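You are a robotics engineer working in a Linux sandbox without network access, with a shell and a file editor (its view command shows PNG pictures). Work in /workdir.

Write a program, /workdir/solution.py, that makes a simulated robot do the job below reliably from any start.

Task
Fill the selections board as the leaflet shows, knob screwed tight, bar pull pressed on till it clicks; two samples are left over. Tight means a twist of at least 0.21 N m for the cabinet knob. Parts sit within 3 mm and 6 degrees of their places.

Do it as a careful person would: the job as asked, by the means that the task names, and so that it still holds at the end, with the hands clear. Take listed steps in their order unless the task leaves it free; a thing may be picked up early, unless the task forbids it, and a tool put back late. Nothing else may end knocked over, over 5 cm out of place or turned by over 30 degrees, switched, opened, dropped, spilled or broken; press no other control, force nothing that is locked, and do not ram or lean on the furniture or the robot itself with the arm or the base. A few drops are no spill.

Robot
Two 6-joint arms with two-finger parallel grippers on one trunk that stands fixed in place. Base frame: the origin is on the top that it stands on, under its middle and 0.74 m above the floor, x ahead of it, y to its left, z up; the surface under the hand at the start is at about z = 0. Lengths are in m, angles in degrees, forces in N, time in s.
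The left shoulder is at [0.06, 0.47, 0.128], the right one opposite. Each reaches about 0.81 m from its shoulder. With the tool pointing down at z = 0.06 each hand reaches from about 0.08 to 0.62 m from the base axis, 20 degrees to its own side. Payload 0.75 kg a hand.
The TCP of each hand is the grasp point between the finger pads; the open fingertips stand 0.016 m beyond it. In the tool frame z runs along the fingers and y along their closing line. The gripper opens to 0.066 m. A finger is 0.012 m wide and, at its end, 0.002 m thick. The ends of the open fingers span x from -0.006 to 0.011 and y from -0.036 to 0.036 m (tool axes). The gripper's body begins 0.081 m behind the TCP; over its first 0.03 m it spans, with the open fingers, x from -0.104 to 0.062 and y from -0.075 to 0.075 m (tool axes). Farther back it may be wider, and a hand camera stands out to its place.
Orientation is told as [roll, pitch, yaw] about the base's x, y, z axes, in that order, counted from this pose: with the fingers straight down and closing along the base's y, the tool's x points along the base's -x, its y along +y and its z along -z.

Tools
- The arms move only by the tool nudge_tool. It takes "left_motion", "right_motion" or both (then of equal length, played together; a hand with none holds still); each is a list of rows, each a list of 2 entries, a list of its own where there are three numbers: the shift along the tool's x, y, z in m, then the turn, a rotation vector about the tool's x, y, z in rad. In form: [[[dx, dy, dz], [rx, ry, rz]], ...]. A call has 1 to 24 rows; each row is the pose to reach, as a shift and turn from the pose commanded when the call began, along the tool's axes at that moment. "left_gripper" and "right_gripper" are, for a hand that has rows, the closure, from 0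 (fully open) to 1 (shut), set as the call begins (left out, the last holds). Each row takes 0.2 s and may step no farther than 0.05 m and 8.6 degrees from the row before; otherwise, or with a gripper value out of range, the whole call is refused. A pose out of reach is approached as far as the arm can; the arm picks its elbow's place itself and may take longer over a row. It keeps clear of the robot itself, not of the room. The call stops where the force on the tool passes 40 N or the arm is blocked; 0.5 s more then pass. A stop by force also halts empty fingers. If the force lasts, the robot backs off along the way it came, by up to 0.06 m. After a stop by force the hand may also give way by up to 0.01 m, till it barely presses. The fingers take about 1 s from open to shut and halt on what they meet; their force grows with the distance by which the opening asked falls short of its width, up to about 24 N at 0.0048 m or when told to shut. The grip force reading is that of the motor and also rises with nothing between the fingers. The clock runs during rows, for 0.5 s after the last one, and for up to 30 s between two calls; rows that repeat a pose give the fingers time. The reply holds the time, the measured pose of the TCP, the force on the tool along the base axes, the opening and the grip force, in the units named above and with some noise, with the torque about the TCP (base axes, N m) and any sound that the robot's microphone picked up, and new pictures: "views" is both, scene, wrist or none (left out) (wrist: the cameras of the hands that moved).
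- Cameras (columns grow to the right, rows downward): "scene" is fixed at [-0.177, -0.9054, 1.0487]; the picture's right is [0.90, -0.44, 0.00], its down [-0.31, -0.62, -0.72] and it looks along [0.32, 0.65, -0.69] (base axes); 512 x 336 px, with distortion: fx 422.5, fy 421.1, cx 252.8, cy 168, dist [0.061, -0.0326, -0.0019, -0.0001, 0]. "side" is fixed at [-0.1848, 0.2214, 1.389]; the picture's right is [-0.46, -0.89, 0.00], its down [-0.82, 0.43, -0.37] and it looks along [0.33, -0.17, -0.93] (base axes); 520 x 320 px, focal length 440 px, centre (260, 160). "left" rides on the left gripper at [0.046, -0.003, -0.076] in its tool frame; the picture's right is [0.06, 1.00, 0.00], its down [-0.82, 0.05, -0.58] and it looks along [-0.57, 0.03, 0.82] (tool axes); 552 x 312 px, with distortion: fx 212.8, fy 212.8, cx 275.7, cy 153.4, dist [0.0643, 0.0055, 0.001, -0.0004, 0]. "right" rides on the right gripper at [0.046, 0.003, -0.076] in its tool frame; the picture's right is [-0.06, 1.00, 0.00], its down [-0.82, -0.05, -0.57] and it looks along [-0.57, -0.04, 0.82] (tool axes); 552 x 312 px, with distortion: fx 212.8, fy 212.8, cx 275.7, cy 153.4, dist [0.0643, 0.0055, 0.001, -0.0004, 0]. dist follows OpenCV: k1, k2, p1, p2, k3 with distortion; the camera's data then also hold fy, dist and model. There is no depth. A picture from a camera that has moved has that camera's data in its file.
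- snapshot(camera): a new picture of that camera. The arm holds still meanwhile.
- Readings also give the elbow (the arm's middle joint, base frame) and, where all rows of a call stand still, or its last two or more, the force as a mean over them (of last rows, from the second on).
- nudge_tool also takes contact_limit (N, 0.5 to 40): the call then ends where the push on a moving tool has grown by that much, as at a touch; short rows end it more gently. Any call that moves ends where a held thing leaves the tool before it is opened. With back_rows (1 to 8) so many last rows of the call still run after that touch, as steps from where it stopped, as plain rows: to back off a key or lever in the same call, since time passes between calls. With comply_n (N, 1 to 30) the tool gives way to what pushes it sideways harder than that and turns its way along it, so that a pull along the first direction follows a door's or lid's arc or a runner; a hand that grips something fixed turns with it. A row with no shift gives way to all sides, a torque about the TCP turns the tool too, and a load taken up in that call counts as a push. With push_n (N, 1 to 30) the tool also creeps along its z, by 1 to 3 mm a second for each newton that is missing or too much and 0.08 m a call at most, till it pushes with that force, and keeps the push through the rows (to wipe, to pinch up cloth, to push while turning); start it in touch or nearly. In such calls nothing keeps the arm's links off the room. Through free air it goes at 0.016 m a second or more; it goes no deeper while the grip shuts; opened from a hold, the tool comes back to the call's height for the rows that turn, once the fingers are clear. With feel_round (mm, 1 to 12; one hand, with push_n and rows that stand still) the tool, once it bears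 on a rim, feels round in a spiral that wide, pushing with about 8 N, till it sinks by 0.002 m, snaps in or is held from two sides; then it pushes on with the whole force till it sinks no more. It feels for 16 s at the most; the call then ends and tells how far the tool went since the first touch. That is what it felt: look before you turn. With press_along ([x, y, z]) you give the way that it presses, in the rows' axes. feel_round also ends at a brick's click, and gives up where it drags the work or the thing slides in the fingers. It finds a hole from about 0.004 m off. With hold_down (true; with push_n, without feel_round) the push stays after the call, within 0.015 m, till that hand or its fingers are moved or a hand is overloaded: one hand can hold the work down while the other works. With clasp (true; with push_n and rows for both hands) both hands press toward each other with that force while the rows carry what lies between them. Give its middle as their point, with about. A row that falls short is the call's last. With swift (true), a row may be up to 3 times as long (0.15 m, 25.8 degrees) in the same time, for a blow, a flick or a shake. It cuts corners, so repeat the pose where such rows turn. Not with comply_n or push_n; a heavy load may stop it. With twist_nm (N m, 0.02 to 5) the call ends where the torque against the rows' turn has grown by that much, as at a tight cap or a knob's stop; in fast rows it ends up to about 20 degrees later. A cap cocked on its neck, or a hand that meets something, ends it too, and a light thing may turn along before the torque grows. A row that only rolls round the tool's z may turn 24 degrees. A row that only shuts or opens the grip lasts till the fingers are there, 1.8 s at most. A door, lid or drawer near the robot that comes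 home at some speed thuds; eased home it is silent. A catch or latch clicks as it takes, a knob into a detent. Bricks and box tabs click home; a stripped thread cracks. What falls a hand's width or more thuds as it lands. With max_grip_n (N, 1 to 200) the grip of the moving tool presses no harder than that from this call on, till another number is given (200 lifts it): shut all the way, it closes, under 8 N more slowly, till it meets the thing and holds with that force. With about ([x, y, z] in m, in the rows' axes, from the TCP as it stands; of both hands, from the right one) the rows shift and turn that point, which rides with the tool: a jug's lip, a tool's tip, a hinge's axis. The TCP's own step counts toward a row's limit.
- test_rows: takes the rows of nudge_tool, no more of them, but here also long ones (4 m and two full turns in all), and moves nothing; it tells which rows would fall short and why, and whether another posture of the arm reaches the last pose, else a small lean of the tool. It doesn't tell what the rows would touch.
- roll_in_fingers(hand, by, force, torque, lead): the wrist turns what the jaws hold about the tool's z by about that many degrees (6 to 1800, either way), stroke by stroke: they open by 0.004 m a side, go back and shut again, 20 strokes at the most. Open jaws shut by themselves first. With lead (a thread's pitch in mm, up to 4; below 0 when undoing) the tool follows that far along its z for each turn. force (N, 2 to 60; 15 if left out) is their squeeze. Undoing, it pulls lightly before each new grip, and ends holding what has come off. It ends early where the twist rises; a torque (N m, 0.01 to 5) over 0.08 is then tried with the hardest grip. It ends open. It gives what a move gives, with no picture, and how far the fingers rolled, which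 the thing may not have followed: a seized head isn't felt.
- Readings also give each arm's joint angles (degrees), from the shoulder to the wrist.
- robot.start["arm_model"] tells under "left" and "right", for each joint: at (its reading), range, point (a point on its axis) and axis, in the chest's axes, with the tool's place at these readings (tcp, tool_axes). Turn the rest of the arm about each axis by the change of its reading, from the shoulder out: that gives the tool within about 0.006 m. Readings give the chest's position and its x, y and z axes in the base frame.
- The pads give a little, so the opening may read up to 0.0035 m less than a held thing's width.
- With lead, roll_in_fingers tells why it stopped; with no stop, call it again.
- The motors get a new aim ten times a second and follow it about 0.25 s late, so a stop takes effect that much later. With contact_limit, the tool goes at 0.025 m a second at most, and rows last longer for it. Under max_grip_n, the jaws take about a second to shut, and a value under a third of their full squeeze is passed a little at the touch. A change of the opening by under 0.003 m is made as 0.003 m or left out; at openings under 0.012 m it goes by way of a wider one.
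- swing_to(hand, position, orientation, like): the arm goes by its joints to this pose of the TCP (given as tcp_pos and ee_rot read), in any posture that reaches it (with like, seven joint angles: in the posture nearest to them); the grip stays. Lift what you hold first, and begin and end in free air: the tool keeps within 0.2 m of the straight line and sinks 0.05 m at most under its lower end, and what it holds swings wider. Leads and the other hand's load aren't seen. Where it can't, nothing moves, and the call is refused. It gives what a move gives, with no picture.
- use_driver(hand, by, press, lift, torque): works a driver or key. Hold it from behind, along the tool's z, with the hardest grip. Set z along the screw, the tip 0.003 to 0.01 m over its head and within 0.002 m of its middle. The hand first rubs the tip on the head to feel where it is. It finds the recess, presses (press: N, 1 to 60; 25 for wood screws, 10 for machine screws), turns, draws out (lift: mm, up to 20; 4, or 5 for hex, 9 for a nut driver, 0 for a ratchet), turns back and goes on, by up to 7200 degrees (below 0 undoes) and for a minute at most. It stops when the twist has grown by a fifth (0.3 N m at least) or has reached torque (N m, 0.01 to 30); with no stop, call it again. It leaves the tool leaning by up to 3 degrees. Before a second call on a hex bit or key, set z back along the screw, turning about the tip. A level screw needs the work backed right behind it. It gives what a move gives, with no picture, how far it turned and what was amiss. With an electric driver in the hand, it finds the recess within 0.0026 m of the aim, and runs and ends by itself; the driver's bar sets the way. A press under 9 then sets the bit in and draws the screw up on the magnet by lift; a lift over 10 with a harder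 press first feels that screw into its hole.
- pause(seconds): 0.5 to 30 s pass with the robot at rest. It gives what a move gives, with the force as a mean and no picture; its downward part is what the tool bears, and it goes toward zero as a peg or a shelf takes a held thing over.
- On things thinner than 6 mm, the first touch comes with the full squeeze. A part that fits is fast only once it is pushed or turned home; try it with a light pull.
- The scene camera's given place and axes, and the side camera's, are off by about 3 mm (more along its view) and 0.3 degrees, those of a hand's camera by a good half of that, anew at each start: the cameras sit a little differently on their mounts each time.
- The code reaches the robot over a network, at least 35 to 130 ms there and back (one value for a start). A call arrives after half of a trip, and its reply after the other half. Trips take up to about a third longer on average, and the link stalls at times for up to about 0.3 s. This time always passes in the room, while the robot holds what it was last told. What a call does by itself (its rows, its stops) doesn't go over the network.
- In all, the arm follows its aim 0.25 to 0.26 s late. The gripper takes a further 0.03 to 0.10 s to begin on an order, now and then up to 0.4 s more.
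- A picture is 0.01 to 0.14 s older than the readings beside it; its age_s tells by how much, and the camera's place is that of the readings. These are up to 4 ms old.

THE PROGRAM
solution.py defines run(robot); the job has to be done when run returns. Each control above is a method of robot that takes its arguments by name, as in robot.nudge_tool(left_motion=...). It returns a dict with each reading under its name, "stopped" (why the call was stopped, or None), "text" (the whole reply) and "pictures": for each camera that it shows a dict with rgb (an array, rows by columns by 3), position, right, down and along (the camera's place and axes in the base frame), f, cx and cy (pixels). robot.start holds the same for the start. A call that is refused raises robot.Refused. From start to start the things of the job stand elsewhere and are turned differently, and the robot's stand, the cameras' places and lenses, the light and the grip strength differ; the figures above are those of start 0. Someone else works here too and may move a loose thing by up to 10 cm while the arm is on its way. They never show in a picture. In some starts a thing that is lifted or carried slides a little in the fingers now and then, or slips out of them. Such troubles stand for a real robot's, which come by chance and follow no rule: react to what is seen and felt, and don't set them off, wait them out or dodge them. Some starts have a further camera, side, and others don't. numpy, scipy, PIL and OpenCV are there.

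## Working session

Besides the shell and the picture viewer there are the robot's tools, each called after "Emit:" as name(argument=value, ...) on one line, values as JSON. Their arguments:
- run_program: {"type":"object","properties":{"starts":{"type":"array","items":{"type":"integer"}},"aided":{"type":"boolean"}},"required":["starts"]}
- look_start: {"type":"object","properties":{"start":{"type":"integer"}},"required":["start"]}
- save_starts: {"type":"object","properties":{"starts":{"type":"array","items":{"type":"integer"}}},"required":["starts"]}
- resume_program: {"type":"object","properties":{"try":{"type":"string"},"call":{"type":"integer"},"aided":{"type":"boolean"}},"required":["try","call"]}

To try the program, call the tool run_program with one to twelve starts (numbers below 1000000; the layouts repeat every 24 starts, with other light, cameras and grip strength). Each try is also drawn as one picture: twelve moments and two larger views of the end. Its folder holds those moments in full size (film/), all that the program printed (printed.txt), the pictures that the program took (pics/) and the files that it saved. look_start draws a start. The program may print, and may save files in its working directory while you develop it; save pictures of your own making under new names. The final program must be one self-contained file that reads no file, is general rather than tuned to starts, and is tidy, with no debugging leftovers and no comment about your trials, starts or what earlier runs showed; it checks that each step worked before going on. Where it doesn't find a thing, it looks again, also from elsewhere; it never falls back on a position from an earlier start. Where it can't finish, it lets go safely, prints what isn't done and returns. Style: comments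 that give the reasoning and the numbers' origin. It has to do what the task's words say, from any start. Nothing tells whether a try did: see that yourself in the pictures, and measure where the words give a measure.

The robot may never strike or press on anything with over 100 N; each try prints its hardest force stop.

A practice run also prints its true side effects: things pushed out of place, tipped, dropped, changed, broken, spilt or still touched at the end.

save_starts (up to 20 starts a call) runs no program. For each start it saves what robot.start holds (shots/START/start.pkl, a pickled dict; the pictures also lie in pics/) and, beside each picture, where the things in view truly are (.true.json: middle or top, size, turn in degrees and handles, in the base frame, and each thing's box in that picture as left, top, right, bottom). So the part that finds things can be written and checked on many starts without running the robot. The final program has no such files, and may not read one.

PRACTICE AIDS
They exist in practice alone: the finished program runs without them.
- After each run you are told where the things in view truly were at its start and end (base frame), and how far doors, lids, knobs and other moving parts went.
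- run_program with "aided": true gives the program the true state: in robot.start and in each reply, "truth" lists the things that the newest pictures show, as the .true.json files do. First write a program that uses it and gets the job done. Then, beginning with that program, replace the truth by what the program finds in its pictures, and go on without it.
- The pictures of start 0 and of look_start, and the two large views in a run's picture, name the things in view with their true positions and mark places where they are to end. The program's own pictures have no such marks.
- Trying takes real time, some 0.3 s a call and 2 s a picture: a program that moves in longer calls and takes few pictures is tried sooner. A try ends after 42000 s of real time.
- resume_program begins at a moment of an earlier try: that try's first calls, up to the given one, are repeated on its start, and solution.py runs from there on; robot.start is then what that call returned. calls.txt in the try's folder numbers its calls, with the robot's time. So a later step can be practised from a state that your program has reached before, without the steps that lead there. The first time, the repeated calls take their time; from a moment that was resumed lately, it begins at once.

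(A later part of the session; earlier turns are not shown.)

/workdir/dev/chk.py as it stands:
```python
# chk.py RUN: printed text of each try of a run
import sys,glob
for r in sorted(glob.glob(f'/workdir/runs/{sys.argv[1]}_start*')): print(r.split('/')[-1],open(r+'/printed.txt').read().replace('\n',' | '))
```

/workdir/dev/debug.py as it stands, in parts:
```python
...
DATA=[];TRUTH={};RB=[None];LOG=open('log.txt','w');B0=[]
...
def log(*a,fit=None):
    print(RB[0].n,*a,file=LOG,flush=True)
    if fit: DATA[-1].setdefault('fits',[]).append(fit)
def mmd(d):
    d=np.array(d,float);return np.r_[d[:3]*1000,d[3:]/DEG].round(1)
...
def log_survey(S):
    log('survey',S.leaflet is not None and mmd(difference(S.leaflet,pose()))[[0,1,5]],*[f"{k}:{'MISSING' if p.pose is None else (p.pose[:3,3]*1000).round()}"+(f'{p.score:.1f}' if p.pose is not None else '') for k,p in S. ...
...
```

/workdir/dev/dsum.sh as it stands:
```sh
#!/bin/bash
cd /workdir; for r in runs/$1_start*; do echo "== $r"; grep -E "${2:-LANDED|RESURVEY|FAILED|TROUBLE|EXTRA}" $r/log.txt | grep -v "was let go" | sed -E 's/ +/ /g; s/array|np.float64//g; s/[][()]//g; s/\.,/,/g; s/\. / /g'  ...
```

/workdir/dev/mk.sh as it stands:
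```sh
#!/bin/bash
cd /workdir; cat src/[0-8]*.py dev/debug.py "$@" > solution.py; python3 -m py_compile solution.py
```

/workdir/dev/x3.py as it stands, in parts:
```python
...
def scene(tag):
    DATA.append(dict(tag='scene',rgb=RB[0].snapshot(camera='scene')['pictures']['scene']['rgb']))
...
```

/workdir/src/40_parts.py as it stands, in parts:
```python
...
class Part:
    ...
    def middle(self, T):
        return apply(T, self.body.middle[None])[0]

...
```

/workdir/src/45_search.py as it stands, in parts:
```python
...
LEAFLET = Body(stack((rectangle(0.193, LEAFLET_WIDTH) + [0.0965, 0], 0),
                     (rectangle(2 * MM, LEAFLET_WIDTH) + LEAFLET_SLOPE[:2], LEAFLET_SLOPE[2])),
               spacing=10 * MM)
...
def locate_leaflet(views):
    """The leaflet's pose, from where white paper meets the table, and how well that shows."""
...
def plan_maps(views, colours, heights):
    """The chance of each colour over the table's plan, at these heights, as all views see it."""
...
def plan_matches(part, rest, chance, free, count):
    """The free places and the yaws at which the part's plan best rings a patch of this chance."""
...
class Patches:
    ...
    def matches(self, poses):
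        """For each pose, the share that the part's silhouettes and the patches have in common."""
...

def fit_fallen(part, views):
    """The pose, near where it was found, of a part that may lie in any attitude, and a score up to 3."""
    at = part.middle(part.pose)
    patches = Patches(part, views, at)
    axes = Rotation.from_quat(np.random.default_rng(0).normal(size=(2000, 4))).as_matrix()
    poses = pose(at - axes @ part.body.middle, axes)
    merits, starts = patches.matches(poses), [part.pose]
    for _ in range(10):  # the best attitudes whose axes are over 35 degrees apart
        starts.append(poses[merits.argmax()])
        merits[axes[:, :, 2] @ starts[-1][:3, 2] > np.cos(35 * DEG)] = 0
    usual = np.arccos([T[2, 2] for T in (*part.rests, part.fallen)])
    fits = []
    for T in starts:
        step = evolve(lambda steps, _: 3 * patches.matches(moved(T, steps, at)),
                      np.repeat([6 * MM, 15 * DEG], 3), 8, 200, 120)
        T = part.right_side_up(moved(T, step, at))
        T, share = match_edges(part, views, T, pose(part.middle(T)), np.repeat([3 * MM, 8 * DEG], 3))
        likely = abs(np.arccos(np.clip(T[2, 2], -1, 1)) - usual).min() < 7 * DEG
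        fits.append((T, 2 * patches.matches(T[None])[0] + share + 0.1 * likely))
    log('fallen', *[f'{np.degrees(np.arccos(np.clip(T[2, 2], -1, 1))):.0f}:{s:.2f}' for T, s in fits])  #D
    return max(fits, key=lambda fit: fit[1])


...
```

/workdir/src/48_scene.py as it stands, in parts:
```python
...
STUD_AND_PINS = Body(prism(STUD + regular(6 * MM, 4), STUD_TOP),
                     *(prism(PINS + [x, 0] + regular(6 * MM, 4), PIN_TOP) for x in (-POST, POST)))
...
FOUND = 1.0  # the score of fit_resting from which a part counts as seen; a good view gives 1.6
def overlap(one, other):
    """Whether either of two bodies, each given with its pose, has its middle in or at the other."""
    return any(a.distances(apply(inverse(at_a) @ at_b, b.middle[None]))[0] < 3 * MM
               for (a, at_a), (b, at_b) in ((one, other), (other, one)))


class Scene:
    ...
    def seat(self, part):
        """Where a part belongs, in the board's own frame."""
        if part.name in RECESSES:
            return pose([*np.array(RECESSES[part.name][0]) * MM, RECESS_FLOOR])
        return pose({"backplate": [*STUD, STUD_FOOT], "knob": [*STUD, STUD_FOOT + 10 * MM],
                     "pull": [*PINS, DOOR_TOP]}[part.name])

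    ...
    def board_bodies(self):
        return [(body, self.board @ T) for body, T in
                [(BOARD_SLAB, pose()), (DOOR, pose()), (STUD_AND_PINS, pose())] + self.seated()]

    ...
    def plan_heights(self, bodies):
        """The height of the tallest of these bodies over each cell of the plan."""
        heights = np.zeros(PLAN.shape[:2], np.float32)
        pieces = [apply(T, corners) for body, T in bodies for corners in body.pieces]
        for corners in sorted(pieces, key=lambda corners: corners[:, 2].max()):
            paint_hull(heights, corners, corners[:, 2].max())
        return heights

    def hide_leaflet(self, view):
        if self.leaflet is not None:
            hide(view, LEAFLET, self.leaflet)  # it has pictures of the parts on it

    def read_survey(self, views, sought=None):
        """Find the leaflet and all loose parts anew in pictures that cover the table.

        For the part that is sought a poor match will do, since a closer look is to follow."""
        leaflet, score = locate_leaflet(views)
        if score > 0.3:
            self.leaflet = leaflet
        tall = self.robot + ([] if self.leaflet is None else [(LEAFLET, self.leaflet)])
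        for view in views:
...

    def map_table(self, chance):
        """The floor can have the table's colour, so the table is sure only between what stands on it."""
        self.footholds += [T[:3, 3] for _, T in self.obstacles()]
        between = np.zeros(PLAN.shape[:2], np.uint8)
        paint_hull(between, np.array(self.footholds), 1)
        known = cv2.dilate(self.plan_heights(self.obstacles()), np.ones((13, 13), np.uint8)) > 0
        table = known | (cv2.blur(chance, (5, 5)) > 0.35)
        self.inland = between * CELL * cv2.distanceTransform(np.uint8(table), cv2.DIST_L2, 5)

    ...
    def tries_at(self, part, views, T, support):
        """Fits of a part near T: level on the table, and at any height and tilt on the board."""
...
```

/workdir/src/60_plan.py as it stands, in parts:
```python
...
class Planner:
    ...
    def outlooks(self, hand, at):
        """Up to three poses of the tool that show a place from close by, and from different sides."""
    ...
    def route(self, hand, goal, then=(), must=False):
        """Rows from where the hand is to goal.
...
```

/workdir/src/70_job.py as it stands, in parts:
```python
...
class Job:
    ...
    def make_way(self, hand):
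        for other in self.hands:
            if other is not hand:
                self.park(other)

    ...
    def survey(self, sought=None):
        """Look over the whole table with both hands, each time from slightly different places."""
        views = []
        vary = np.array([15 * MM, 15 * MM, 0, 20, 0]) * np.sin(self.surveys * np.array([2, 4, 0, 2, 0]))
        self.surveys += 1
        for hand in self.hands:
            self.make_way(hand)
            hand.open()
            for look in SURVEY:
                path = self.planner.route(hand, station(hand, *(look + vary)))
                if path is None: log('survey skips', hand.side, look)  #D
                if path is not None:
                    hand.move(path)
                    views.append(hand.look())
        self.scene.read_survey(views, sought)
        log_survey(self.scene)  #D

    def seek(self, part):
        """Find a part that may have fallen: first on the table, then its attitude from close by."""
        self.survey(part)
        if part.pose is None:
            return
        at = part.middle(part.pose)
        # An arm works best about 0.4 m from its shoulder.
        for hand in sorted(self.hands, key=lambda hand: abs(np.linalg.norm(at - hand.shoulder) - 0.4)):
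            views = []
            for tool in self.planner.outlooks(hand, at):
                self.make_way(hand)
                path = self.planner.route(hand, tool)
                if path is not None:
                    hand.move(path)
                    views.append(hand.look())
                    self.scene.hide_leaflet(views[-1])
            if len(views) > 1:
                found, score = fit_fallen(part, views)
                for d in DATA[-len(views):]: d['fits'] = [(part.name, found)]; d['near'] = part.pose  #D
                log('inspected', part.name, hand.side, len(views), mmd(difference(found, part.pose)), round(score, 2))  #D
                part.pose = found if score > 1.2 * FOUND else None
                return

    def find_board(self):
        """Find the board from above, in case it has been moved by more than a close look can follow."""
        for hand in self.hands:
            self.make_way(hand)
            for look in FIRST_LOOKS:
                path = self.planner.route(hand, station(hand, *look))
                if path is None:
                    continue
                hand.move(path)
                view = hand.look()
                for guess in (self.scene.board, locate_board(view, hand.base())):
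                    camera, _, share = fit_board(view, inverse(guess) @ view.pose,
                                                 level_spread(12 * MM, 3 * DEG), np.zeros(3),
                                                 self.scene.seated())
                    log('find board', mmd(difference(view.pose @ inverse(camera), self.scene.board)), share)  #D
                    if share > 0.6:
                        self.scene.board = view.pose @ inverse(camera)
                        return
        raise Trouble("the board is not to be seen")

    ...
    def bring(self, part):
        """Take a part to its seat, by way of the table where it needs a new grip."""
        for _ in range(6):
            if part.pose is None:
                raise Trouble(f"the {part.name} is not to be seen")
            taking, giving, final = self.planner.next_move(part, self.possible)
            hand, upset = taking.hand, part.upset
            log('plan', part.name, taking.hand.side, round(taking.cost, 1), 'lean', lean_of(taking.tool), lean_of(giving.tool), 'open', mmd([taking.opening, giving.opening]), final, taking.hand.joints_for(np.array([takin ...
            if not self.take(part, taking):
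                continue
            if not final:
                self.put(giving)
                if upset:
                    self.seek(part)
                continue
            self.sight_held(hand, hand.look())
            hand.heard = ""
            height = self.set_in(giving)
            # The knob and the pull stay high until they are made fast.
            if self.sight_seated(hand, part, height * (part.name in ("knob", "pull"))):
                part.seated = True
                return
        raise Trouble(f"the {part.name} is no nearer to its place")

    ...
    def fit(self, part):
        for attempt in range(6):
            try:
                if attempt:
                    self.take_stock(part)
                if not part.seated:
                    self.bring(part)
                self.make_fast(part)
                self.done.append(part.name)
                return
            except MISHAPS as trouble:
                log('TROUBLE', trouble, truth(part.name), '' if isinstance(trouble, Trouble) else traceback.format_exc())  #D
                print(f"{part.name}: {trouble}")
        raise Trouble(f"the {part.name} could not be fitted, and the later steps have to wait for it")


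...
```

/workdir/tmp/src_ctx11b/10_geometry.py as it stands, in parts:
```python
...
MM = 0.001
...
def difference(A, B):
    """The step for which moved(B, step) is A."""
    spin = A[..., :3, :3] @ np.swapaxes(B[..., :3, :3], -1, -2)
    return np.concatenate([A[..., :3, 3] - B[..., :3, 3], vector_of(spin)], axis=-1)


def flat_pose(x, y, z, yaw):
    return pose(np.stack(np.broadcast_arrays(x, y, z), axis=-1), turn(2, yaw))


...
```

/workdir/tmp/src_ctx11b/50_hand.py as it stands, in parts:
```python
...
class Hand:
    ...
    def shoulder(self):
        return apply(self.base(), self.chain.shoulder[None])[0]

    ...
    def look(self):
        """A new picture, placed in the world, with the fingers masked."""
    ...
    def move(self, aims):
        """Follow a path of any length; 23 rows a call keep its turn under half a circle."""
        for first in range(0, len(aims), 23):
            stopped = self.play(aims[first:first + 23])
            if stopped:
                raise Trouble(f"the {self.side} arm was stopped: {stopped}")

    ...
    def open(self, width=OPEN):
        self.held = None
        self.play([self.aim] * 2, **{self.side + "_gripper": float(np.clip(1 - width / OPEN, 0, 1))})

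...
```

```bash
cd /workdir && cp -r src tmp/src_ctx12a && python3 - <<'E'
import re
p='src/48_scene.py';s=open(p).read()
old=s[s.index('    def read_survey(self'):s.index('    def map_table(self')]
new='''    def clashes(self, part, T):
        """Whether a part at T would share its place with another one."""
        others = [(other.body, other.pose) for other in self.parts.values()
                  if other.pose is not None and other is not part]
        return any(overlap((part.body, T), other) for other in others)

    def read_survey(self, views, sought=None):
        """Find the leaflet and all loose parts anew in pictures that cover the table.

        Returns the places where the part that is sought may be, best first; poor matches count too."""
        leaflet, score = locate_leaflet(views)
        if score > 0.3:
            self.leaflet = leaflet
        tall = self.robot + ([] if self.leaflet is None else [(LEAFLET, self.leaflet)])
        for view in views:
            self.hide_leaflet(view)
        support = self.plan_heights([entry for entry in self.board_bodies() if entry[0] is not STUD_AND_PINS])
        loose = [part for part in self.parts.values() if not part.seated]
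        chances = plan_maps(views, {part.colour for part in loose} | {"table"}, support + 16 * MM)
        free = self.plan_heights(tall) == 0
        for part in self.parts.values():
            part.pose = self.board @ self.seat(part) if part.seated else None
        candidates, guesses = [], []
        for part in loose:
            for rest in part.rests:
                for at, yaw in plan_matches(part, rest, chances[part.colour], free, 5):
                    candidates += self.tries_at(part, views, flat_pose(*at, 0, yaw) @ rest, support)
        # The best matches go first, and two parts never share a place.
        for score, part, T in sorted(candidates, key=lambda entry: -entry[0]):
            if score < FOUND * (0.3 if part is sought else 1) or self.clashes(part, T):
                continue
            if part.pose is None:
                part.pose = T
                part.score = score  #D
            if part is sought and not any(overlap((part.body, T), (part.body, other)) for other in guesses):
                guesses.append(T)
        self.candidates = candidates  #D
        self.map_table(chances["table"])
        return guesses

'''
s=s.replace(old,new);open(p,'w').write(s)

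p='src/70_job.py';s=open(p).read()
s=s.replace('''        self.scene.read_survey(views, sought)
        log_survey(self.scene)  #D
''','''        guesses = self.scene.read_survey(views, sought)
        log_survey(self.scene)  #D
        return guesses
''')
old=s[s.index('    def seek(self'):s.index('    def find_board(self')]
new='''    def inspect(self, part, guess):
        """Look at a place from close by. Returns the part's pose there and a score up to 3."""
        at = part.middle(guess)
        # An arm works best about 0.4 m from its shoulder.
        for hand in sorted(self.hands, key=lambda hand: abs(np.linalg.norm(at - hand.shoulder) - 0.4)):
            views = []
            for tool in self.planner.outlooks(hand, at):
                self.make_way(hand)
                path = self.planner.route(hand, tool)
                if path is not None:
                    hand.move(path)
                    views.append(hand.look())
                    self.scene.hide_leaflet(views[-1])
            if len(views) > 1:
                found, score = fit_fallen(part, views, guess)
                for d in DATA[-len(views):]: d['fits'] = [(part.name, found)]; d['near'] = guess  #D
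                log('inspected', part.name, hand.side, len(views), mmd(difference(found, guess)), round(score, 2), self.scene.clashes(part, found))  #D
                return found, 0 if self.scene.clashes(part, found) else score
        return guess, 1.3

    def seek(self, part):
        """Find a part that may have fallen: first on the table, then its attitude from close by."""
        best = None, 1.2
        for guess in self.survey(part)[:3]:
            best = max(best, self.inspect(part, guess), key=lambda fit: fit[1])
            if best[1] > 2.2:  # a clear view of the right part scores 2.3 to 2.8
                break
        part.pose = best[0]

'''
s=s.replace(old,new)
s=s.replace('''                if upset:
                    self.seek(part)
''','''                if upset and not part.upset:  # it was left poised, and has toppled since
                    self.seek(part)
''')
s=s.replace('''        for _ in range(6):
            if part.pose is None:''','''        for _ in range(8):
            if part.pose is None:''')
s=s.replace("for attempt in range(6):","for attempt in range(10):")
open(p,'w').write(s)

p='src/45_search.py';s=open(p).read()
s=s.replace('''def fit_fallen(part, views):
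    """The pose, near where it was found, of a part that may lie in any attitude, and a score up to 3."""
    at = part.middle(part.pose)''','''def fit_fallen(part, views, guess):
    """The pose near guess of a part that may lie in any attitude, and a score up to 3."""
    at = part.middle(guess)''').replace("patches.matches(poses), [part.pose]","patches.matches(poses), [guess]")
open(p,'w').write(s)
E
grep -n "\.pose\b" src/70_job.py | head -50; sed -n 1,40p src/10_geometry.py; cat dev/debug.py | head -80
```

```text
52:    camera, information, share = fit_board(view, view.pose, np.repeat([shift, angle], 3),
53:                                           view.pose[:3, 3] + 0.1 * view.pose[:3, 2])
67:        views[0].pose = hand.base_guess @ views[0].pose
80:                view.pose = hand.tool_at(view.joints) @ hand.mount()
178:        part.pose = best[0]
191:                    camera, _, share = fit_board(view, inverse(guess) @ view.pose,
194:                    log('find board', mmd(difference(view.pose @ inverse(camera), self.scene.board)), share)  #D
196:                        self.scene.board = view.pose @ inverse(camera)
203:        found, score = fit_resting(part, [view], part.pose, reach)
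204:        log('loose', part.name, mmd(difference(found, part.pose)), round(score, 2), fit=(part.name, found))  #D
207:        part.pose = found
245:            camera, _, share = fit_board(view, inverse(board) @ view.pose,
248:            log('  board', doubt, mmd(difference(view.pose @ inverse(camera) @ self.scene.seat(part), self.scene.seat(part))), round(share, 2))  #D
250:                self.scene.board = view.pose @ inverse(camera)
268:            view.pose = inverse(scene.board) @ view.pose
270:            log('  at', fit=(part.name, scene.board @ seat)); DATA[-1]['in_board'] = view.pose  #D
286:        part.pose = scene.board @ found
294:        part.pose = hold.pose
298:        hover = (apply(part.pose, part.body.corners)[:, 2].max() + 6 * MM
303:        change = difference(part.pose, hold.pose)
307:        descent.rehearse(above(part.pose @ grasp.tool, hover, hold.way), 1.5 * MM, 3)
309:            descent.rehearse(part.pose @ grasp.tool)
311:            miss = difference(inverse(tool) @ part.pose, inverse(grasp.tool))
323:        hand.source.pose = part.pose
332:        goal = hold.pose @ inverse(hand.first_grip)
333:        goal = above(goal, part.lowest(hold.pose) - part.lowest(goal @ hand.grip))
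338:        part.pose = hold.pose
339:        log('put', part.name, mmd(difference(hand.tool @ hand.grip, hold.pose)))  #D
347:        seat = pose(scene.seat(part)[:3, 3], (inverse(scene.board) @ hold.pose)[:3, :3])
396:                part.pose = scene.board @ above(seat, left)
410:            if part.pose is None:
"""Fill the selections board as its leaflet shows.

The recesses leave 0.4 mm a side, while the arms are millimetres and degrees off what they read.
So everything rests on the hand cameras, and on fitting known shapes to their pictures:

1. Each arm looks at the board from several sides, which tells its own and its camera's errors.
2. Both survey the table and find the loose parts and the leaflet by colour and outline.
3. In the leaflet's order, each part is looked at again, taken, measured in the fingers against
   the board, lowered in, and seen to be seated. The pull is first stood up on the table.
4. The knob is screwed down stroke by stroke till the wrist's twist tells that it is tight, and
   the pull is pressed till it is heard to snap.

Whenever a step fails, what is held is put back and the table is surveyed anew. The sizes of
the parts and of the board were measured in the hand cameras' pictures.
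"""
import cv2
import numpy as np
from scipy.spatial.transform import Rotation

MM = 0.001
DEG = np.pi / 180
UP = np.array([0.0, 0.0, 1.0])
TOOL_DOWN = np.diag([-1.0, 1.0, -1.0])  # the tool's axes at roll = pitch = yaw = 0


# --------------------------------------------------------------------------------------
# Geometry. A pose is a 4 x 4 matrix; most helpers also take stacks of them.
# --------------------------------------------------------------------------------------
def pose(position=(0, 0, 0), rotation=np.eye(3)):
    position, rotation = np.asarray(position, float), np.asarray(rotation, float)
    out = np.zeros(np.broadcast_shapes(position.shape[:-1], rotation.shape[:-2]) + (4, 4))
    out[..., :3, :3], out[..., :3, 3], out[..., 3, 3] = rotation, position, 1
    return out


def inverse(T):
    back = np.swapaxes(T[..., :3, :3], -1, -2)
    return pose(-(back @ T[..., :3, 3:])[..., 0], back)




import pickle,traceback
np.set_printoptions(precision=2,suppress=True,linewidth=240)
DATA=[];TRUTH={};RB=[None];LOG=open('log.txt','w');B0=[]
def short(n): return {'knob backplate':'backplate','cabinet knob':'knob','bar pull':'pull','selections board':'board','selections leaflet':'leaflet'}.get(n,n.split()[0])
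class Rb:
    def __init__(s,robot): s.r=robot;s.start=robot.start;s.Refused=robot.Refused;s.take(robot.start);s.n=0;s.t=0;s.f=open('moves.txt','w')
    def take(s,r):
        for t in r.get('truth') or []: TRUTH[short(t['name'])]=t
        if 'board' in TRUTH and not B0: B0.append(np.array(TRUTH['board']['centre'])*[1,1,0])
        return r
    def __getattr__(s,n):
        def call(**k):
            r=s.take(getattr(s.r,n)(**k));s.n+=1;s.t=r.get('time_s',s.t)
            side='left' if 'left_motion' in k or k.get('hand')=='left' else 'right'
            extra=[l[:250] for l in r['text'].split('\n') if 'joints allow' not in l and 'every row' not in l and not l.startswith(('left_','right_','chest','time','stops so far','picture')) and l]
            if n=='test_rows':
                if extra: print(s.n,n,extra,file=s.f,flush=True)
            elif n!='snapshot':
                print(s.n,r['time_s'],n[:5],side[0],len(k.get(side+'_motion',[])),{a:(round(b,3) if isinstance(b,float) else b) for a,b in k.items() if 'motion' not in a},r[side+'_tcp_pos'],r[side+'_ft_force'],r[side+'_width'],extra,file=s.f,flush=True)
                if extra: log('!!',n,extra)
            return r
        return call
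def log(*a,fit=None):
    print(RB[0].n,*a,file=LOG,flush=True)
    if fit: DATA[-1].setdefault('fits',[]).append(fit)
def mmd(d):
    d=np.array(d,float);return np.r_[d[:3]*1000,d[3:]/DEG].round(1)
def lean_of(T): return round(np.degrees(np.arccos(np.clip(-T[2,2],-1,1)))*np.sign(-T[2,0]+1e-9))
def truth(name):
    t=TRUTH.get(name)
    return f"T{((np.array(t['centre'])-B0[0])*1000).round()} y{t['yaw']} t{t['tilt']}" if t and B0 else ''
def keep(h,view):
    DATA.append(dict(n=RB[0].n,side=h.side,read=view.read,pose=view.pose,tool=view.tool,focal=view.focal,centre=view.centre,dist=view.dist,joints=view.joints,width=h.width,mount=h.mount(),table=h.table,first_grip=h.first_grip,grip=h.grip,held=h.held and h.held.name,board=JOB[0].scene.board if JOB and JOB[0].scene else None,seated=[k for k,p in JOB[0].scene.parts.items() if p.seated] if JOB and JOB[0].scene else []))
def log_survey(S):
    log('survey',S.leaflet is not None and mmd(difference(S.leaflet,pose()))[[0,1,5]],*[f"{k}:{'MISSING' if p.pose is None else (p.pose[:3,3]*1000).round()}"+(f'{p.score:.1f}' if p.pose is not None else '') for k,p in S.parts.items() if not p.seated])
JOB=[];job_init=Job.__init__
def init(self,robot): JOB.append(self);job_init(self,robot)
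Job.__init__=init
run0=run
def run(robot):
    RB[0]=Rb(robot)
    try: run0(RB[0])
    finally: pickle.dump(DATA,open('data.pkl','wb'));print('calls',RB[0].n,'t',RB[0].t)
import io,zlib,base64
class Pk(pickle.Pickler):
    def persistent_id(s,o):
        if o is RB[0]: return 'robot'
        if isinstance(o,type) and globals().get(o.__name__) is o: return o.__name__
class Un(pickle.Unpickler):
    def persistent_load(s,i): return RB[0] if i=='robot' else globals()[i]
def checkpoint(tag,*things):
    S=JOB[0].scene;S.candidates=None;b=io.BytesIO();Pk(b).dump((JOB[0],things,RB[0].n,TRUTH,B0))
    open(f'ck_{RB[0].n}_{tag}.bin','wb').write(zlib.compress(b.getvalue()))
def restore(robot,blob):
    RB[0]=Rb(robot);job,things,n,tr,b0=Un(io.BytesIO(zlib.decompress(base64.b64decode(blob)))).load()
    RB[0].n=n;TRUTH.update(tr);B0[:]=b0;JOB[:]=[job]
    for k,p in make_parts().items(): job.scene.parts[k].body=p.body
    return job,things
def marked(name):
    f=getattr(Job,name)
    def g(self,x,*a,**k):
        part=x if isinstance(x,Part) else x.hand.held
        if part.name in('backplate','knob','pull') or name=='fit': checkpoint(name+'_'+part.name,x)
        return f(self,x,*a,**k)
    setattr(Job,name,g)
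for _n in('fit','set_in','make_fast'): marked(_n)
def finish():
    pickle.dump(DATA,open('data.pkl','wb'));print('calls',RB[0].n)
def log_true(job,hand,view,part,at):
    S=job.scene;b=S.board;T=view.tool@hand.grip
    cam,_,sh=fit_board(view,inverse(b)@view.pose,np.array([2*MM,2*MM,3*MM,.4*DEG,.4*DEG,.4*DEG]),S.seat(part)[:3,3],S.seated()+[(part.body,inverse(b)@T)])
    log('  kin',mmd(difference(T,at)),'seen',mmd(difference(cam@inverse(view.pose)@T,inverse(b)@at)),round(sh,2))
```

```bash
cd /workdir && dev/mk.sh tmp/drop.py
```

```text
(no output)
```

Emit:
run_program(starts=[201,202,205,206,207,208], aided=true)

```text
start 201: the program ran to its end; ended at 5191 s after 3341 calls; force stops 0; side effects: none; picture: runs/051_start201/film.png
truly, at the start (base frame, m): oak flooring sample middle [0.369, 0.455, 0.01], turned 129.0 degrees; walnut flooring sample middle [0.333, 0.211, 0.01], turned -92.0 degrees; marble counter sample middle [0.061, 0.151, 0.01], turned -129.0 degrees; granite counter sample middle [0.195, 0.261, 0.01], turned -113.0 degrees; teal hexagon tile middle [0.397, -0.425, 0.009], turned -139.0 degrees; orange hexagon tile middle [0.196, -0.238, 0.009], turned -1.0 degrees; green paint puck middle [0.32, -0.371, 0.009], turned 51.0 degrees; blue paint puck middle [0.062, -0.338, 0.009], turned 66.0 degrees; yellow paint puck middle [0.407, 0.049, 0.009], turned -93.0 degrees; knob backplate middle [0.419, -0.309, 0.005], turned -159.0 degrees; cabinet knob middle [0.232, -0.46, 0.015], turned -30.0 degrees; bar pull middle [0.024, -0.219, 0.007], turned -142.0 degrees; selections board middle [0.255, -0.01, 0.023], turned -90.0 degrees; ash flooring sample middle [0.31, 0.3, 0.01], turned -90.0 degrees; pink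 paint puck middle [0.172, -0.31, 0.009], turned -90.0 degrees; selections leaflet middle [0.565, 0.032, 0.133], turned -93.0 degrees
truly, at the end (base frame, m): oak flooring sample middle [0.293, 0.132, 0.022], turned 90.0 degrees; walnut flooring sample middle [0.293, 0.065, 0.022], turned 90.0 degrees; marble counter sample middle [0.326, -0.003, 0.022], turned -180.0 degrees; granite counter sample middle [0.261, -0.003, 0.022], turned 0.0 degrees; teal hexagon tile middle [0.185, 0.132, 0.021], turned 29.0 degrees; orange hexagon tile middle [0.185, 0.065, 0.021], turned -89.0 degrees; green paint puck middle [0.186, -0.015, 0.021], turned 19.0 degrees; blue paint puck middle [0.185, -0.074, 0.021], turned 119.0 degrees; yellow paint puck middle [0.186, -0.135, 0.021], turned -101.0 degrees; knob backplate middle [0.295, -0.097, 0.03], turned -108.0 degrees; cabinet knob middle [0.294, -0.097, 0.05], turned 78.0 degrees; bar pull middle [0.294, -0.148, 0.047], turned 90.0 degrees; ash flooring sample middle [0.31, 0.3, 0.01], turned -90.0 degrees
oak: the oak was let go
walnut: the walnut was let go
walnut: the fingers have not got hold of the walnut
walnut: no hand can take the walnut from where it is to its place
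walnut: no hand can take the walnut from where it is to its place
walnut: the fingers have not got hold of the walnut
marble: the marble was let go
granite: the granite was let go
teal: the teal was let go
orange: the orange was let go
green: the green was let go
blue: the blue was let go
yellow: the yellow was let go
yellow: the yellow is not where it was
yellow: the yellow is not where it was
yellow: the yellow is not where it was
yellow: the yellow is not where it was
yellow: the fingers have not got hold of the yellow
backplate: the backplate was let go
backplate: the backplate was let go
knob: the knob was let go
knob: the knob has slipped out of the fingers
knob: the knob was let go
knob: the knob was let go
pull: the pull was let go
The board is filled.
calls 3341 t 5190.9

start 202: the program ran to its end; ended at 4674 s after 2905 calls; force stops 0; side effects: none; picture: runs/051_start202/film.png
truly, at the start (base frame, m): oak flooring sample middle [0.504, 0.311, 0.01], turned -104.0 degrees; walnut flooring sample middle [0.381, 0.221, 0.01], turned -108.0 degrees; marble counter sample middle [0.206, 0.385, 0.01], turned 80.0 degrees; granite counter sample middle [0.25, 0.241, 0.01], turned 87.0 degrees; teal hexagon tile middle [0.249, -0.515, 0.009], turned -114.0 degrees; orange hexagon tile middle [0.526, -0.409, 0.009], turned 95.0 degrees; green paint puck middle [0.179, -0.369, 0.009], turned 167.0 degrees; blue paint puck middle [0.335, -0.238, 0.009], turned 12.0 degrees; yellow paint puck middle [0.37, -0.481, 0.009], turned 62.0 degrees; knob backplate middle [0.541, -0.288, 0.005], turned 141.0 degrees; cabinet knob middle [0.213, -0.244, 0.015], turned 126.0 degrees; bar pull middle [0.398, -0.332, 0.007], turned -178.0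 degrees; selections board middle [0.305, -0.01, 0.023], turned -90.0 degrees; ash flooring sample middle [0.36, 0.3, 0.01], turned -90.0 degrees; pink paint puck middle [0.222, -0.31, 0.009], turned -90.0 degrees; selections leaflet middle [0.604, 0.018, 0.133], turned -93.0 degrees
truly, at the end (base frame, m): oak flooring sample middle [0.345, 0.125, 0.022], turned -90.0 degrees; walnut flooring sample middle [0.345, 0.058, 0.022], turned -90.0 degrees; marble counter sample middle [0.377, -0.01, 0.022], turned 180.0 degrees; granite counter sample middle [0.313, -0.01, 0.022], turned 90.0 degrees; teal hexagon tile middle [0.237, 0.125, 0.021], turned -29.0 degrees; orange hexagon tile middle [0.237, 0.058, 0.021], turned 90.0 degrees; green paint puck middle [0.237, -0.022, 0.021], turned 89.0 degrees; blue paint puck middle [0.237, -0.081, 0.021], turned 150.0 degrees; yellow paint puck middle [0.236, -0.141, 0.021], turned -101.0 degrees; knob backplate middle [0.345, -0.105, 0.03], turned -44.0 degrees; cabinet knob middle [0.345, -0.105, 0.05], turned 69.0 degrees; bar pull middle [0.345, -0.156, 0.047], turned -90.0 degrees; ash flooring sample middle [0.36, 0.3, 0.01], turned -90.0 degrees; pink paint puck middle [0.217, -0.333, 0.009], turned -80.0 degrees; selections board middle [0.305, -0.01, 0.023], turned -90.0 degrees
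oak: the oak was let go
walnut: the walnut was let go
walnut: no hand can take the walnut from where it is to its place
walnut: no hand can take the walnut from where it is to its place
walnut: no hand can take the walnut from where it is to its place
walnut: no hand can take the walnut from where it is to its place
marble: the marble was let go
granite: the granite was let go
teal: the teal was let go
orange: the orange was let go
green: the green was let go
blue: the blue was let go
yellow: the yellow was let go
backplate: the backplate was let go
backplate: the backplate was let go
knob: the knob was let go
knob: the knob was let go
knob: the knob was let go
knob: the fingers do not get down round the knob
pull: the pull was let go
The board is filled.
calls 2905 t 4673.5

start 205: the program ran to its end; ended at 5215 s after 3372 calls; force stops 0; side effects: green puck on the floor; picture: runs/051_start205/film.png
truly, at the start (base frame, m): oak flooring sample middle [0.423, 0.49, 0.01], turned 124.0 degrees; walnut flooring sample middle [0.407, 0.225, 0.01], turned -94.0 degrees; marble counter sample middle [0.161, 0.316, 0.01], turned 99.0 degrees; granite counter sample middle [0.138, 0.236, 0.01], turned -172.0 degrees; teal hexagon tile middle [0.421, -0.389, 0.009], turned 28.0 degrees; orange hexagon tile middle [0.32, -0.353, 0.009], turned 106.0 degrees; green paint puck middle [0.192, -0.5, 0.009], turned 27.0 degrees; blue paint puck middle [0.422, -0.285, 0.009], turned -21.0 degrees; yellow paint puck middle [0.461, -0.066, 0.009], turned 46.0 degrees; knob backplate middle [0.115, -0.336, 0.005], turned 50.0 degrees; cabinet knob middle [0.255, -0.412, 0.015], turned -44.0 degrees; bar pull middle [0.461, -0.479, 0.007], turned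 61.0 degrees; selections board middle [0.305, -0.01, 0.023], turned -90.0 degrees; pink paint puck middle [0.222, -0.31, 0.009], turned -90.0 degrees; selections leaflet middle [0.604, -0.004, 0.133], turned -91.0 degrees; ash flooring sample middle [0.36, 0.3, 0.01], turned -90.0 degrees
truly, at the end (base frame, m): oak flooring sample middle [0.345, 0.125, 0.022], turned -90.0 degrees; walnut flooring sample middle [0.345, 0.058, 0.022], turned -90.0 degrees; marble counter sample middle [0.377, -0.01, 0.022], turned 0.0 degrees; granite counter sample middle [0.313, -0.01, 0.022], turned 1.0 degrees; teal hexagon tile middle [0.237, 0.125, 0.021], turned -31.0 degrees; orange hexagon tile middle [0.237, 0.058, 0.021], turned 90.0 degrees; green paint puck middle [0.617, -0.848, -0.731], turned 36.0 degrees; blue paint puck middle [0.237, -0.082, 0.021], turned -58.0 degrees; yellow paint puck middle [0.237, -0.141, 0.021], turned 121.0 degrees; knob backplate middle [0.345, -0.105, 0.03], turned 128.0 degrees; cabinet knob middle [0.345, -0.105, 0.05], turned -45.0 degrees; bar pull middle [0.345, -0.156, 0.047], turned -90.0 degrees; ash flooring sample middle [0.36, 0.3, 0.01], turned -90.0 degrees; pink paint puck middle [0.196, -0.306, 0.009], turned -104.0 degrees; porch column middle [0.428, 0.795, 0.024], turned -90.0 degrees
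oak: the oak was let go
oak: a pose is out of the left arm's reach
oak: a pose is out of the left arm's reach
walnut: the walnut was let go
marble: the marble was let go
granite: the granite was let go
teal: the teal was let go
orange: the orange was let go
orange: the orange has tipped in the fingers
orange: the orange is not where it was
green: the green was let go
green: the green is not to be seen
green: the green is not to be seen
green: the green is not to be seen
green: the green is not to be seen
green: the green is not to be seen
green: the green is not to be seen
green: the green is not to be seen
green: the green is not to be seen
green: the green is not to be seen
blue: the blue was let go
yellow: the yellow was let go
yellow: the yellow is not where it was
backplate: the backplate was let go
knob: the knob was let go
knob: the knob was let go
knob: the knob was let go
pull: the pull was let go
Not done: green
calls 3372 t 5214.8

start 206: the program ran to its end; ended at 4414 s after 2726 calls; force stops 0; side effects: none; picture: runs/051_start206/film.png
truly, at the start (base frame, m): oak flooring sample middle [0.279, 0.446, 0.01], turned -7.0 degrees; walnut flooring sample middle [0.355, 0.224, 0.01], turned -84.0 degrees; marble counter sample middle [0.067, 0.21, 0.01], turned 160.0 degrees; granite counter sample middle [0.208, 0.226, 0.01], turned 122.0 degrees; teal hexagon tile middle [0.111, -0.154, 0.009], turned -149.0 degrees; orange hexagon tile middle [0.297, -0.253, 0.009], turned 108.0 degrees; green paint puck middle [0.334, -0.319, 0.009], turned -1.0 degrees; blue paint puck middle [0.219, -0.243, 0.009], turned -145.0 degrees; yellow paint puck middle [0.112, -0.335, 0.009], turned 95.0 degrees; knob backplate middle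 [0.024, -0.092, 0.005], turned 145.0 degrees; cabinet knob middle [0.25, -0.495, 0.015], turned 157.0 degrees; bar pull middle [0.438, -0.265, 0.007], turned -39.0 degrees; selections board middle [0.305, -0.01, 0.023], turned -90.0 degrees; ash flooring sample middle [0.36, 0.3, 0.01], turned -90.0 degrees; pink paint puck middle [0.222, -0.31, 0.009], turned -90.0 degrees; selections leaflet middle [0.608, -0.019, 0.133], turned -91.0 degrees
truly, at the end (base frame, m): oak flooring sample middle [0.345, 0.125, 0.022], turned 90.0 degrees; walnut flooring sample middle [0.345, 0.058, 0.022], turned -90.0 degrees; marble counter sample middle [0.377, -0.009, 0.022], turned 90.0 degrees; granite counter sample middle [0.313, -0.01, 0.022], turned 180.0 degrees; teal hexagon tile middle [0.237, 0.125, 0.021], turned 91.0 degrees; orange hexagon tile middle [0.237, 0.058, 0.021], turned 90.0 degrees; green paint puck middle [0.237, -0.022, 0.021], turned 141.0 degrees; blue paint puck middle [0.237, -0.082, 0.021], turned 166.0 degrees; yellow paint puck middle [0.237, -0.142, 0.021], turned 99.0 degrees; knob backplate middle [0.345, -0.106, 0.03], turned -128.0 degrees; cabinet knob middle [0.345, -0.105, 0.05], turned -34.0 degrees; bar pull middle [0.345, -0.156, 0.047], turned 90.0 degrees; ash flooring sample middle [0.36, 0.3, 0.01], turned -90.0 degrees
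oak: the oak was let go
walnut: the walnut was let go
marble: the marble is not where it was
granite: the granite was let go
teal: the teal was let go
orange: the orange was let go
green: the green was let go
blue: the blue was let go
yellow: the yellow was let go
backplate: the backplate was let go
backplate: the backplate was let go
knob: the knob was let go
knob: the knob is not where it was
knob: the knob was let go
knob: the knob was let go
pull: the pull was let go
The board is filled.
calls 2726 t 4414.2

start 207: the program ran to its end; ended at 4270 s after 2684 calls; force stops 0; side effects: none; picture: runs/051_start207/film.png
truly, at the start (base frame, m): oak flooring sample middle [0.263, 0.475, 0.01], turned 63.0 degrees; walnut flooring sample middle [0.313, 0.284, 0.01], turned -89.0 degrees; marble counter sample middle [0.068, 0.239, 0.01], turned 19.0 degrees; granite counter sample middle [0.182, 0.307, 0.01], turned -65.0 degrees; teal hexagon tile middle [0.012, -0.155, 0.009], turned -51.0 degrees; orange hexagon tile middle [0.324, -0.187, 0.009], turned 100.0 degrees; green paint puck middle [0.418, -0.383, 0.009], turned -27.0 degrees; blue paint puck middle [0.074, -0.077, 0.009], turned 100.0 degrees; yellow paint puck middle [0.296, -0.258, 0.009], turned 62.0 degrees; knob backplate middle [0.264, -0.368, 0.005], turned -151.0 degrees; cabinet knob middle [0.477, -0.229, 0.015], turned -109.0 degrees; bar pull middle [0.19, -0.394, 0.007], turned -22.0 degrees; selections board middle [0.255, 0.04, 0.023], turned -90.0 degrees; selections leaflet middle [0.554, 0.039, 0.133], turned -90.0 degrees; ash flooring sample middle [0.31, 0.35, 0.01], turned -90.0 degrees
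truly, at the end (base frame, m): oak flooring sample middle [0.295, 0.175, 0.022], turned 90.0 degrees; walnut flooring sample middle [0.295, 0.108, 0.022], turned 90.0 degrees; marble counter sample middle [0.327, 0.04, 0.022], turned 180.0 degrees; granite counter sample middle [0.263, 0.04, 0.022], turned 1.0 degrees; teal hexagon tile middle [0.187, 0.176, 0.021], turned 30.0 degrees; orange hexagon tile middle [0.187, 0.108, 0.021], turned 90.0 degrees; green paint puck middle [0.187, 0.029, 0.021], turned 141.0 degrees; blue paint puck middle [0.187, -0.032, 0.021], turned -174.0 degrees; yellow paint puck middle [0.187, -0.091, 0.021], turned 100.0 degrees; knob backplate middle [0.295, -0.054, 0.03], turned -90.0 degrees; cabinet knob middle [0.295, -0.055, 0.05], turned 117.0 degrees; bar pull middle [0.295, -0.106, 0.047], turned 90.0 degrees; ash flooring sample middle [0.31, 0.35, 0.01], turned -90.0 degrees; pink paint puck middle [0.172, -0.26, 0.009], turned -90.0 degrees
oak: the oak was let go
walnut: the walnut was let go
marble: the marble was let go
granite: the granite was let go
teal: the teal was let go
orange: the orange was let go
orange: the orange has tipped in the fingers
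green: the green was let go
blue: the blue was let go
yellow: the yellow was let go
backplate: the backplate was let go
backplate: the backplate was let go
knob: the knob was let go
knob: the knob was let go
knob: the knob was let go
pull: the pull was let go
The board is filled.
calls 2684 t 4270.2

start 208: the program ran to its end; ended at 4514 s after 2674 calls; force stops 0; side effects: none; picture: runs/051_start208/film.png
truly, at the start (base frame, m): oak flooring sample middle [0.517, 0.31, 0.01], turned 107.0 degrees; walnut flooring sample middle [0.383, 0.224, 0.01], turned -90.0 degrees; marble counter sample middle [0.096, 0.184, 0.01], turned 21.0 degrees; granite counter sample middle [0.185, 0.236, 0.01], turned -136.0 degrees; teal hexagon tile middle [0.299, -0.287, 0.009], turned 50.0 degrees; orange hexagon tile middle [0.49, -0.349, 0.009], turned -32.0 degrees; green paint puck middle [0.135, -0.078, 0.009], turned 101.0 degrees; blue paint puck middle [0.125, -0.239, 0.009], turned 48.0 degrees; yellow paint puck middle [0.33, -0.481, 0.009], turned -11.0 degrees; knob backplate middle [0.228, -0.425, 0.005], turned -10.0 degrees; cabinet knob middle [0.453, -0.149, 0.015], turned -176.0 degrees; bar pull middle [0.34, -0.357, 0.007], turned -86.0 degrees; selections board middle [0.305, -0.01, 0.023], turned -90.0 degrees; ash flooring sample middle [0.36, 0.3, 0.01], turned -90.0 degrees; pink paint puck middle [0.222, -0.31, 0.009], turned -90.0 degrees; selections leaflet middle [0.594, -0.042, 0.133], turned -88.0 degrees
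truly, at the end (base frame, m): oak flooring sample middle [0.345, 0.125, 0.022], turned 90.0 degrees; walnut flooring sample middle [0.345, 0.059, 0.022], turned -90.0 degrees; marble counter sample middle [0.377, -0.01, 0.022], turned 0.0 degrees; granite counter sample middle [0.313, -0.01, 0.022], turned 0.0 degrees; teal hexagon tile middle [0.237, 0.125, 0.021], turned 150.0 degrees; orange hexagon tile middle [0.237, 0.058, 0.021], turned -30.0 degrees; green paint puck middle [0.237, -0.022, 0.021], turned 122.0 degrees; blue paint puck middle [0.237, -0.082, 0.021], turned -36.0 degrees; yellow paint puck middle [0.237, -0.141, 0.021], turned 99.0 degrees; knob backplate middle [0.344, -0.105, 0.03], turned 76.0 degrees; cabinet knob middle [0.345, -0.105, 0.05], turned 73.0 degrees; bar pull middle [0.345, -0.156, 0.047], turned 90.0 degrees; ash flooring sample middle [0.36, 0.3, 0.01], turned -90.0 degrees; pink paint puck middle [0.222, -0.31, 0.009], turned -90.0 degrees
oak: the oak was let go
walnut: the walnut was let go
marble: the marble was let go
granite: the granite is not where it was
granite: the granite was let go
teal: the teal was let go
orange: the orange was let go
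green: the green was let go
blue: the blue was let go
blue: the blue does not go into its place
yellow: the yellow was let go
backplate: the backplate was let go
backplate: the backplate was let go
knob: the knob was let go
knob: the knob was let go
knob: the knob was let go
pull: the pull was let go
The board is filled.
calls 2674 t 4514.4
```

```bash
cd /workdir && python3 dev/chk.py 051 | tail -12; dev/dsum.sh 051 "(LANDED|RESURVEY) (walnut|yellow|oak)|TROUBLE" 130 | grep -v "green is not to be seen"
```

```text
051_start201 oak: the oak was let go | walnut: the walnut was let go | walnut: the fingers have not got hold of the walnut | walnut: no hand can take the walnut from where it is to its place | walnut: no hand can take the walnut from where it is to its place | walnut: the fingers have not got hold of the walnut | marble: the marble was let go | granite: the granite was let go | teal: the teal was let go | orange: the orange was let go | green: the green was let go | blue: the blue was let go | yellow: the yellow was let go | yellow: the yellow is not where it was | yellow: the yellow is not where it was | yellow: the yellow is not where it was | yellow: the yellow is not where it was | yellow: the fingers have not got hold of the yellow | backplate: the backplate was let go | backplate: the backplate was let go | knob: the knob was let go | knob: the knob has slipped out of the fingers | knob: the knob was let go | knob: the knob was let go | pull: the pull was let go | The board is filled. | calls 3341 t 5190.9 | 
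051_start202 oak: the oak was let go | walnut: the walnut was let go | walnut: no hand can take the walnut from where it is to its place | walnut: no hand can take the walnut from where it is to its place | walnut: no hand can take the walnut from where it is to its place | walnut: no hand can take the walnut from where it is to its place | marble: the marble was let go | granite: the granite was let go | teal: the teal was let go | orange: the orange was let go | green: the green was let go | blue: the blue was let go | yellow: the yellow was let go | backplate: the backplate was let go | backplate: the backplate was let go | knob: the knob was let go | knob: the knob was let go | knob: the knob was let go | knob: the fingers do not get down round the knob | pull: the pull was let go | The board is filled. | calls 2905 t 4673.5 | 
051_start205 oak: the oak was let go | oak: a pose is out of the left arm's reach | oak: a pose is out of the left arm's reach | walnut: the walnut was let go | marble: the marble was let go | granite: the granite was let go | teal: the teal was let go | orange: the orange was let go | orange: the orange has tipped in the fingers | orange: the orange is not where it was | green: the green was let go | green: the green is not to be seen | green: the green is not to be seen | green: the green is not to be seen | green: the green is not to be seen | green: the green is not to be seen | green: the green is not to be seen | green: the green is not to be seen | green: the green is not to be seen | green: the green is not to be seen | blue: the blue was let go | yellow: the yellow was let go | yellow: the yellow is not where it was | backplate: the backplate was let go | knob: the knob was let go | knob: the knob was let go | knob: the knob was let go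 | pull: the pull was let go | Not done: green | calls 3372 t 5214.8 | 
051_start206 oak: the oak was let go | walnut: the walnut was let go | marble: the marble is not where it was | granite: the granite was let go | teal: the teal was let go | orange: the orange was let go | green: the green was let go | blue: the blue was let go | yellow: the yellow was let go | backplate: the backplate was let go | backplate: the backplate was let go | knob: the knob was let go | knob: the knob is not where it was | knob: the knob was let go | knob: the knob was let go | pull: the pull was let go | The board is filled. | calls 2726 t 4414.2 | 
051_start207 oak: the oak was let go | walnut: the walnut was let go | marble: the marble was let go | granite: the granite was let go | teal: the teal was let go | orange: the orange was let go | orange: the orange has tipped in the fingers | green: the green was let go | blue: the blue was let go | yellow: the yellow was let go | backplate: the backplate was let go | backplate: the backplate was let go | knob: the knob was let go | knob: the knob was let go | knob: the knob was let go | pull: the pull was let go | The board is filled. | calls 2684 t 4270.2 | 
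051_start208 oak: the oak was let go | walnut: the walnut was let go | marble: the marble was let go | granite: the granite is not where it was | granite: the granite was let go | teal: the teal was let go | orange: the orange was let go | green: the green was let go | blue: the blue was let go | blue: the blue does not go into its place | yellow: the yellow was let go | backplate: the backplate was let go | backplate: the backplate was let go | knob: the knob was let go | knob: the knob was let go | knob: the knob was let go | pull: the pull was let go | The board is filled. | calls 2674 t 4514.4 | 
== runs/051_start201
191 LANDED oak T113 458 10 y127.0 t0 | seen 112, 457, 9, 1, 1.83
325 LANDED walnut T40 68 22 y-90.0 t0 | seen 40, 68, 24, 10, 1.07
338 TROUBLE the fingers have not got hold of the walnut T39 71 22 y-90.0 t0 
418 RESURVEY walnut T39 71 22 y-90.0 t0 | seen 39, 71, 22, 19, 1.45
418 TROUBLE no hand can take the walnut from where it is to its place T39 71 22 y-90.0 t0 
508 RESURVEY walnut T39 71 22 y-90.0 t0 | seen 39, 71, 22, 20, 1.54
508 TROUBLE no hand can take the walnut from where it is to its place T39 71 22 y-90.0 t0 
598 RESURVEY walnut T39 71 22 y-90.0 t0 | seen 39, 71, 25, 11, 1.39
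612 TROUBLE the fingers have not got hold of the walnut T38 76 21 y-90.0 t0 
717 RESURVEY walnut T38 76 22 y-90.0 t0 | seen 38, 75, 24, 9, 1.49
1643 LANDED yellow T -69 -125 21 y-148.0 t0 | seen  -69, -125, 22, 85, 1.41
1653 TROUBLE the yellow is not where it was T -69 -125 21 y-148.0 t1 
1730 RESURVEY yellow T -68 -125 21 y-147.0 t0 | seen  -68, -126, 22, 85, 1.24
1738 TROUBLE the yellow is not where it was T -68 -125 21 y-147.0 t0 
1815 RESURVEY yellow T -68 -125 21 y-147.0 t0 | seen  -68, -126, 22, 85, 1.39
1828 TROUBLE the yellow is not where it was T -69 -125 22 y-147.0 t2 
1905 RESURVEY yellow T -69 -125 21 y-145.0 t0 | seen  -68, -126, 22, 89, 1.46
1916 TROUBLE the yellow is not where it was T -69 -125 21 y-146.0 t0 
1993 RESURVEY yellow T -69 -125 21 y-158.0 t0 | seen  -69, -126, 22, 86, 1.33
2005 TROUBLE the fingers have not got hold of the yellow T -69 -124 21 y-147.0 t0 
2082 RESURVEY yellow T -70 -125 21 y-148.0 t0 | seen  -70, -125, 22, 13, 1.44
2450 TROUBLE the knob has slipped out of the fingers T -4 -329 15 y-143.0 t180 
== runs/051_start202
191 LANDED oak T187 293 10 y-99.0 t0 | seen 187, 293, 9, 0, 1.91
363 LANDED walnut T47 85 28 y-90.0 t0 | seen 47, 85, 28, 1, 1.64
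363 TROUBLE no hand can take the walnut from where it is to its place T47 85 28 y-90.0 t0 
445 RESURVEY walnut T47 85 28 y-90.0 t0 | seen 47, 85, 28, 1, 1.59
445 TROUBLE no hand can take the walnut from where it is to its place T47 85 28 y-90.0 t0 
549 RESURVEY walnut T47 85 28 y-90.0 t0 | seen 47, 85, 28, 1, 1.77
549 TROUBLE no hand can take the walnut from where it is to its place T47 85 28 y-90.0 t0 
627 RESURVEY walnut T47 85 28 y-90.0 t0 | seen 47, 85, 28, 1, 1.61
627 TROUBLE no hand can take the walnut from where it is to its place T47 85 28 y-90.0 t0 
717 RESURVEY walnut T47 85 28 y-90.0 t0 | seen 47, 85, 31, 12, 1.76
1663 LANDED yellow T 17 -276 9 y147.0 t0 | seen  17, -276, 9, 0, 1.93
2368 TROUBLE the fingers do not get down round the knob T 200 -184 13 y37.0 t69 
== runs/051_start205
194 LANDED oak T 82 201 20 y86.0 t35 | seen  82, 200, 21, 36, 1.55
201 TROUBLE a pose is out of the left arm's reach T 82 201 20 y86.0 t35 
282 RESURVEY oak T 82 201 20 y86.0 t35 | seen  82, 200, 21, 36, 1.49
287 TROUBLE a pose is out of the left arm's reach T 82 201 20 y86.0 t35 
368 RESURVEY oak T 82 201 20 y86.0 t35 | seen  82, 200, 20, 35, 1.59
537 LANDED walnut T38 72 28 y-91.0 t0 | seen 37, 72, 28, 0, 1.92
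1321 TROUBLE the orange has tipped in the fingers T-70 69 50 y30.0 t2 
1415 TROUBLE the orange is not where it was T-68 68 21 y30.0 t0 
2363 LANDED yellow T -68 -129 25 y65.0 t15 | seen  -68, -129, 25, 20, 1.52
2379 TROUBLE the yellow is not where it was T -68 -129 25 y65.0 t15 
2456 RESURVEY yellow T -68 -129 25 y65.0 t15 | seen  -68, -129, 25, 18, 1.37
== runs/051_start206
195 LANDED oak T 40 136 24 y89.0 t8 | seen  39, 136, 25, 3, 1.92
346 LANDED walnut T 48 209 10 y-101.0 t0 | seen  49, 210, 6, 7, 1.91
395 TROUBLE the marble is not where it was T-270 277 10 y156.0 t0 
1380 LANDED yellow T-204 -323 9 y92.0 t0 | seen -204, -323, 10, 2, 1.88
1787 TROUBLE the knob is not where it was T-264 -153 15 y77.0 t180 
== runs/051_start207
191 LANDED oak T 46 383 10 y65.0 t0 | seen  47, 383, 9, 0, 1.78
338 LANDED walnut T43 70 28 y-90.0 t7 | seen 43, 70, 27, 7, 1.89
901 TROUBLE the orange has tipped in the fingers T 32 -57 77 y163.0 t1 
1466 LANDED yellow T 6 -226 19 y67.0 t90 | seen  5, -227, 19, 89, 0.81
1556 RESURVEY yellow T 177 -375 9 y-26.0 t180 | seen  176, -374, 8, 2, 1.75
== runs/051_start208
193 LANDED oak T208 322 10 y112.0 t0 | seen 208, 321, 8, 0, 1.87
333 LANDED walnut T 74 234 10 y-88.0 t0 | seen  74, 234, 9, 0, 1.87
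518 TROUBLE the granite is not where it was T-198 246 10 y-134.0 t0 
1481 TROUBLE the blue does not go into its place T-66 -70 31 y-42.0 t10 
1737 LANDED yellow T 31 -410 9 y18.0 t0 | seen  30, -409, 8, 1, 1.71
```

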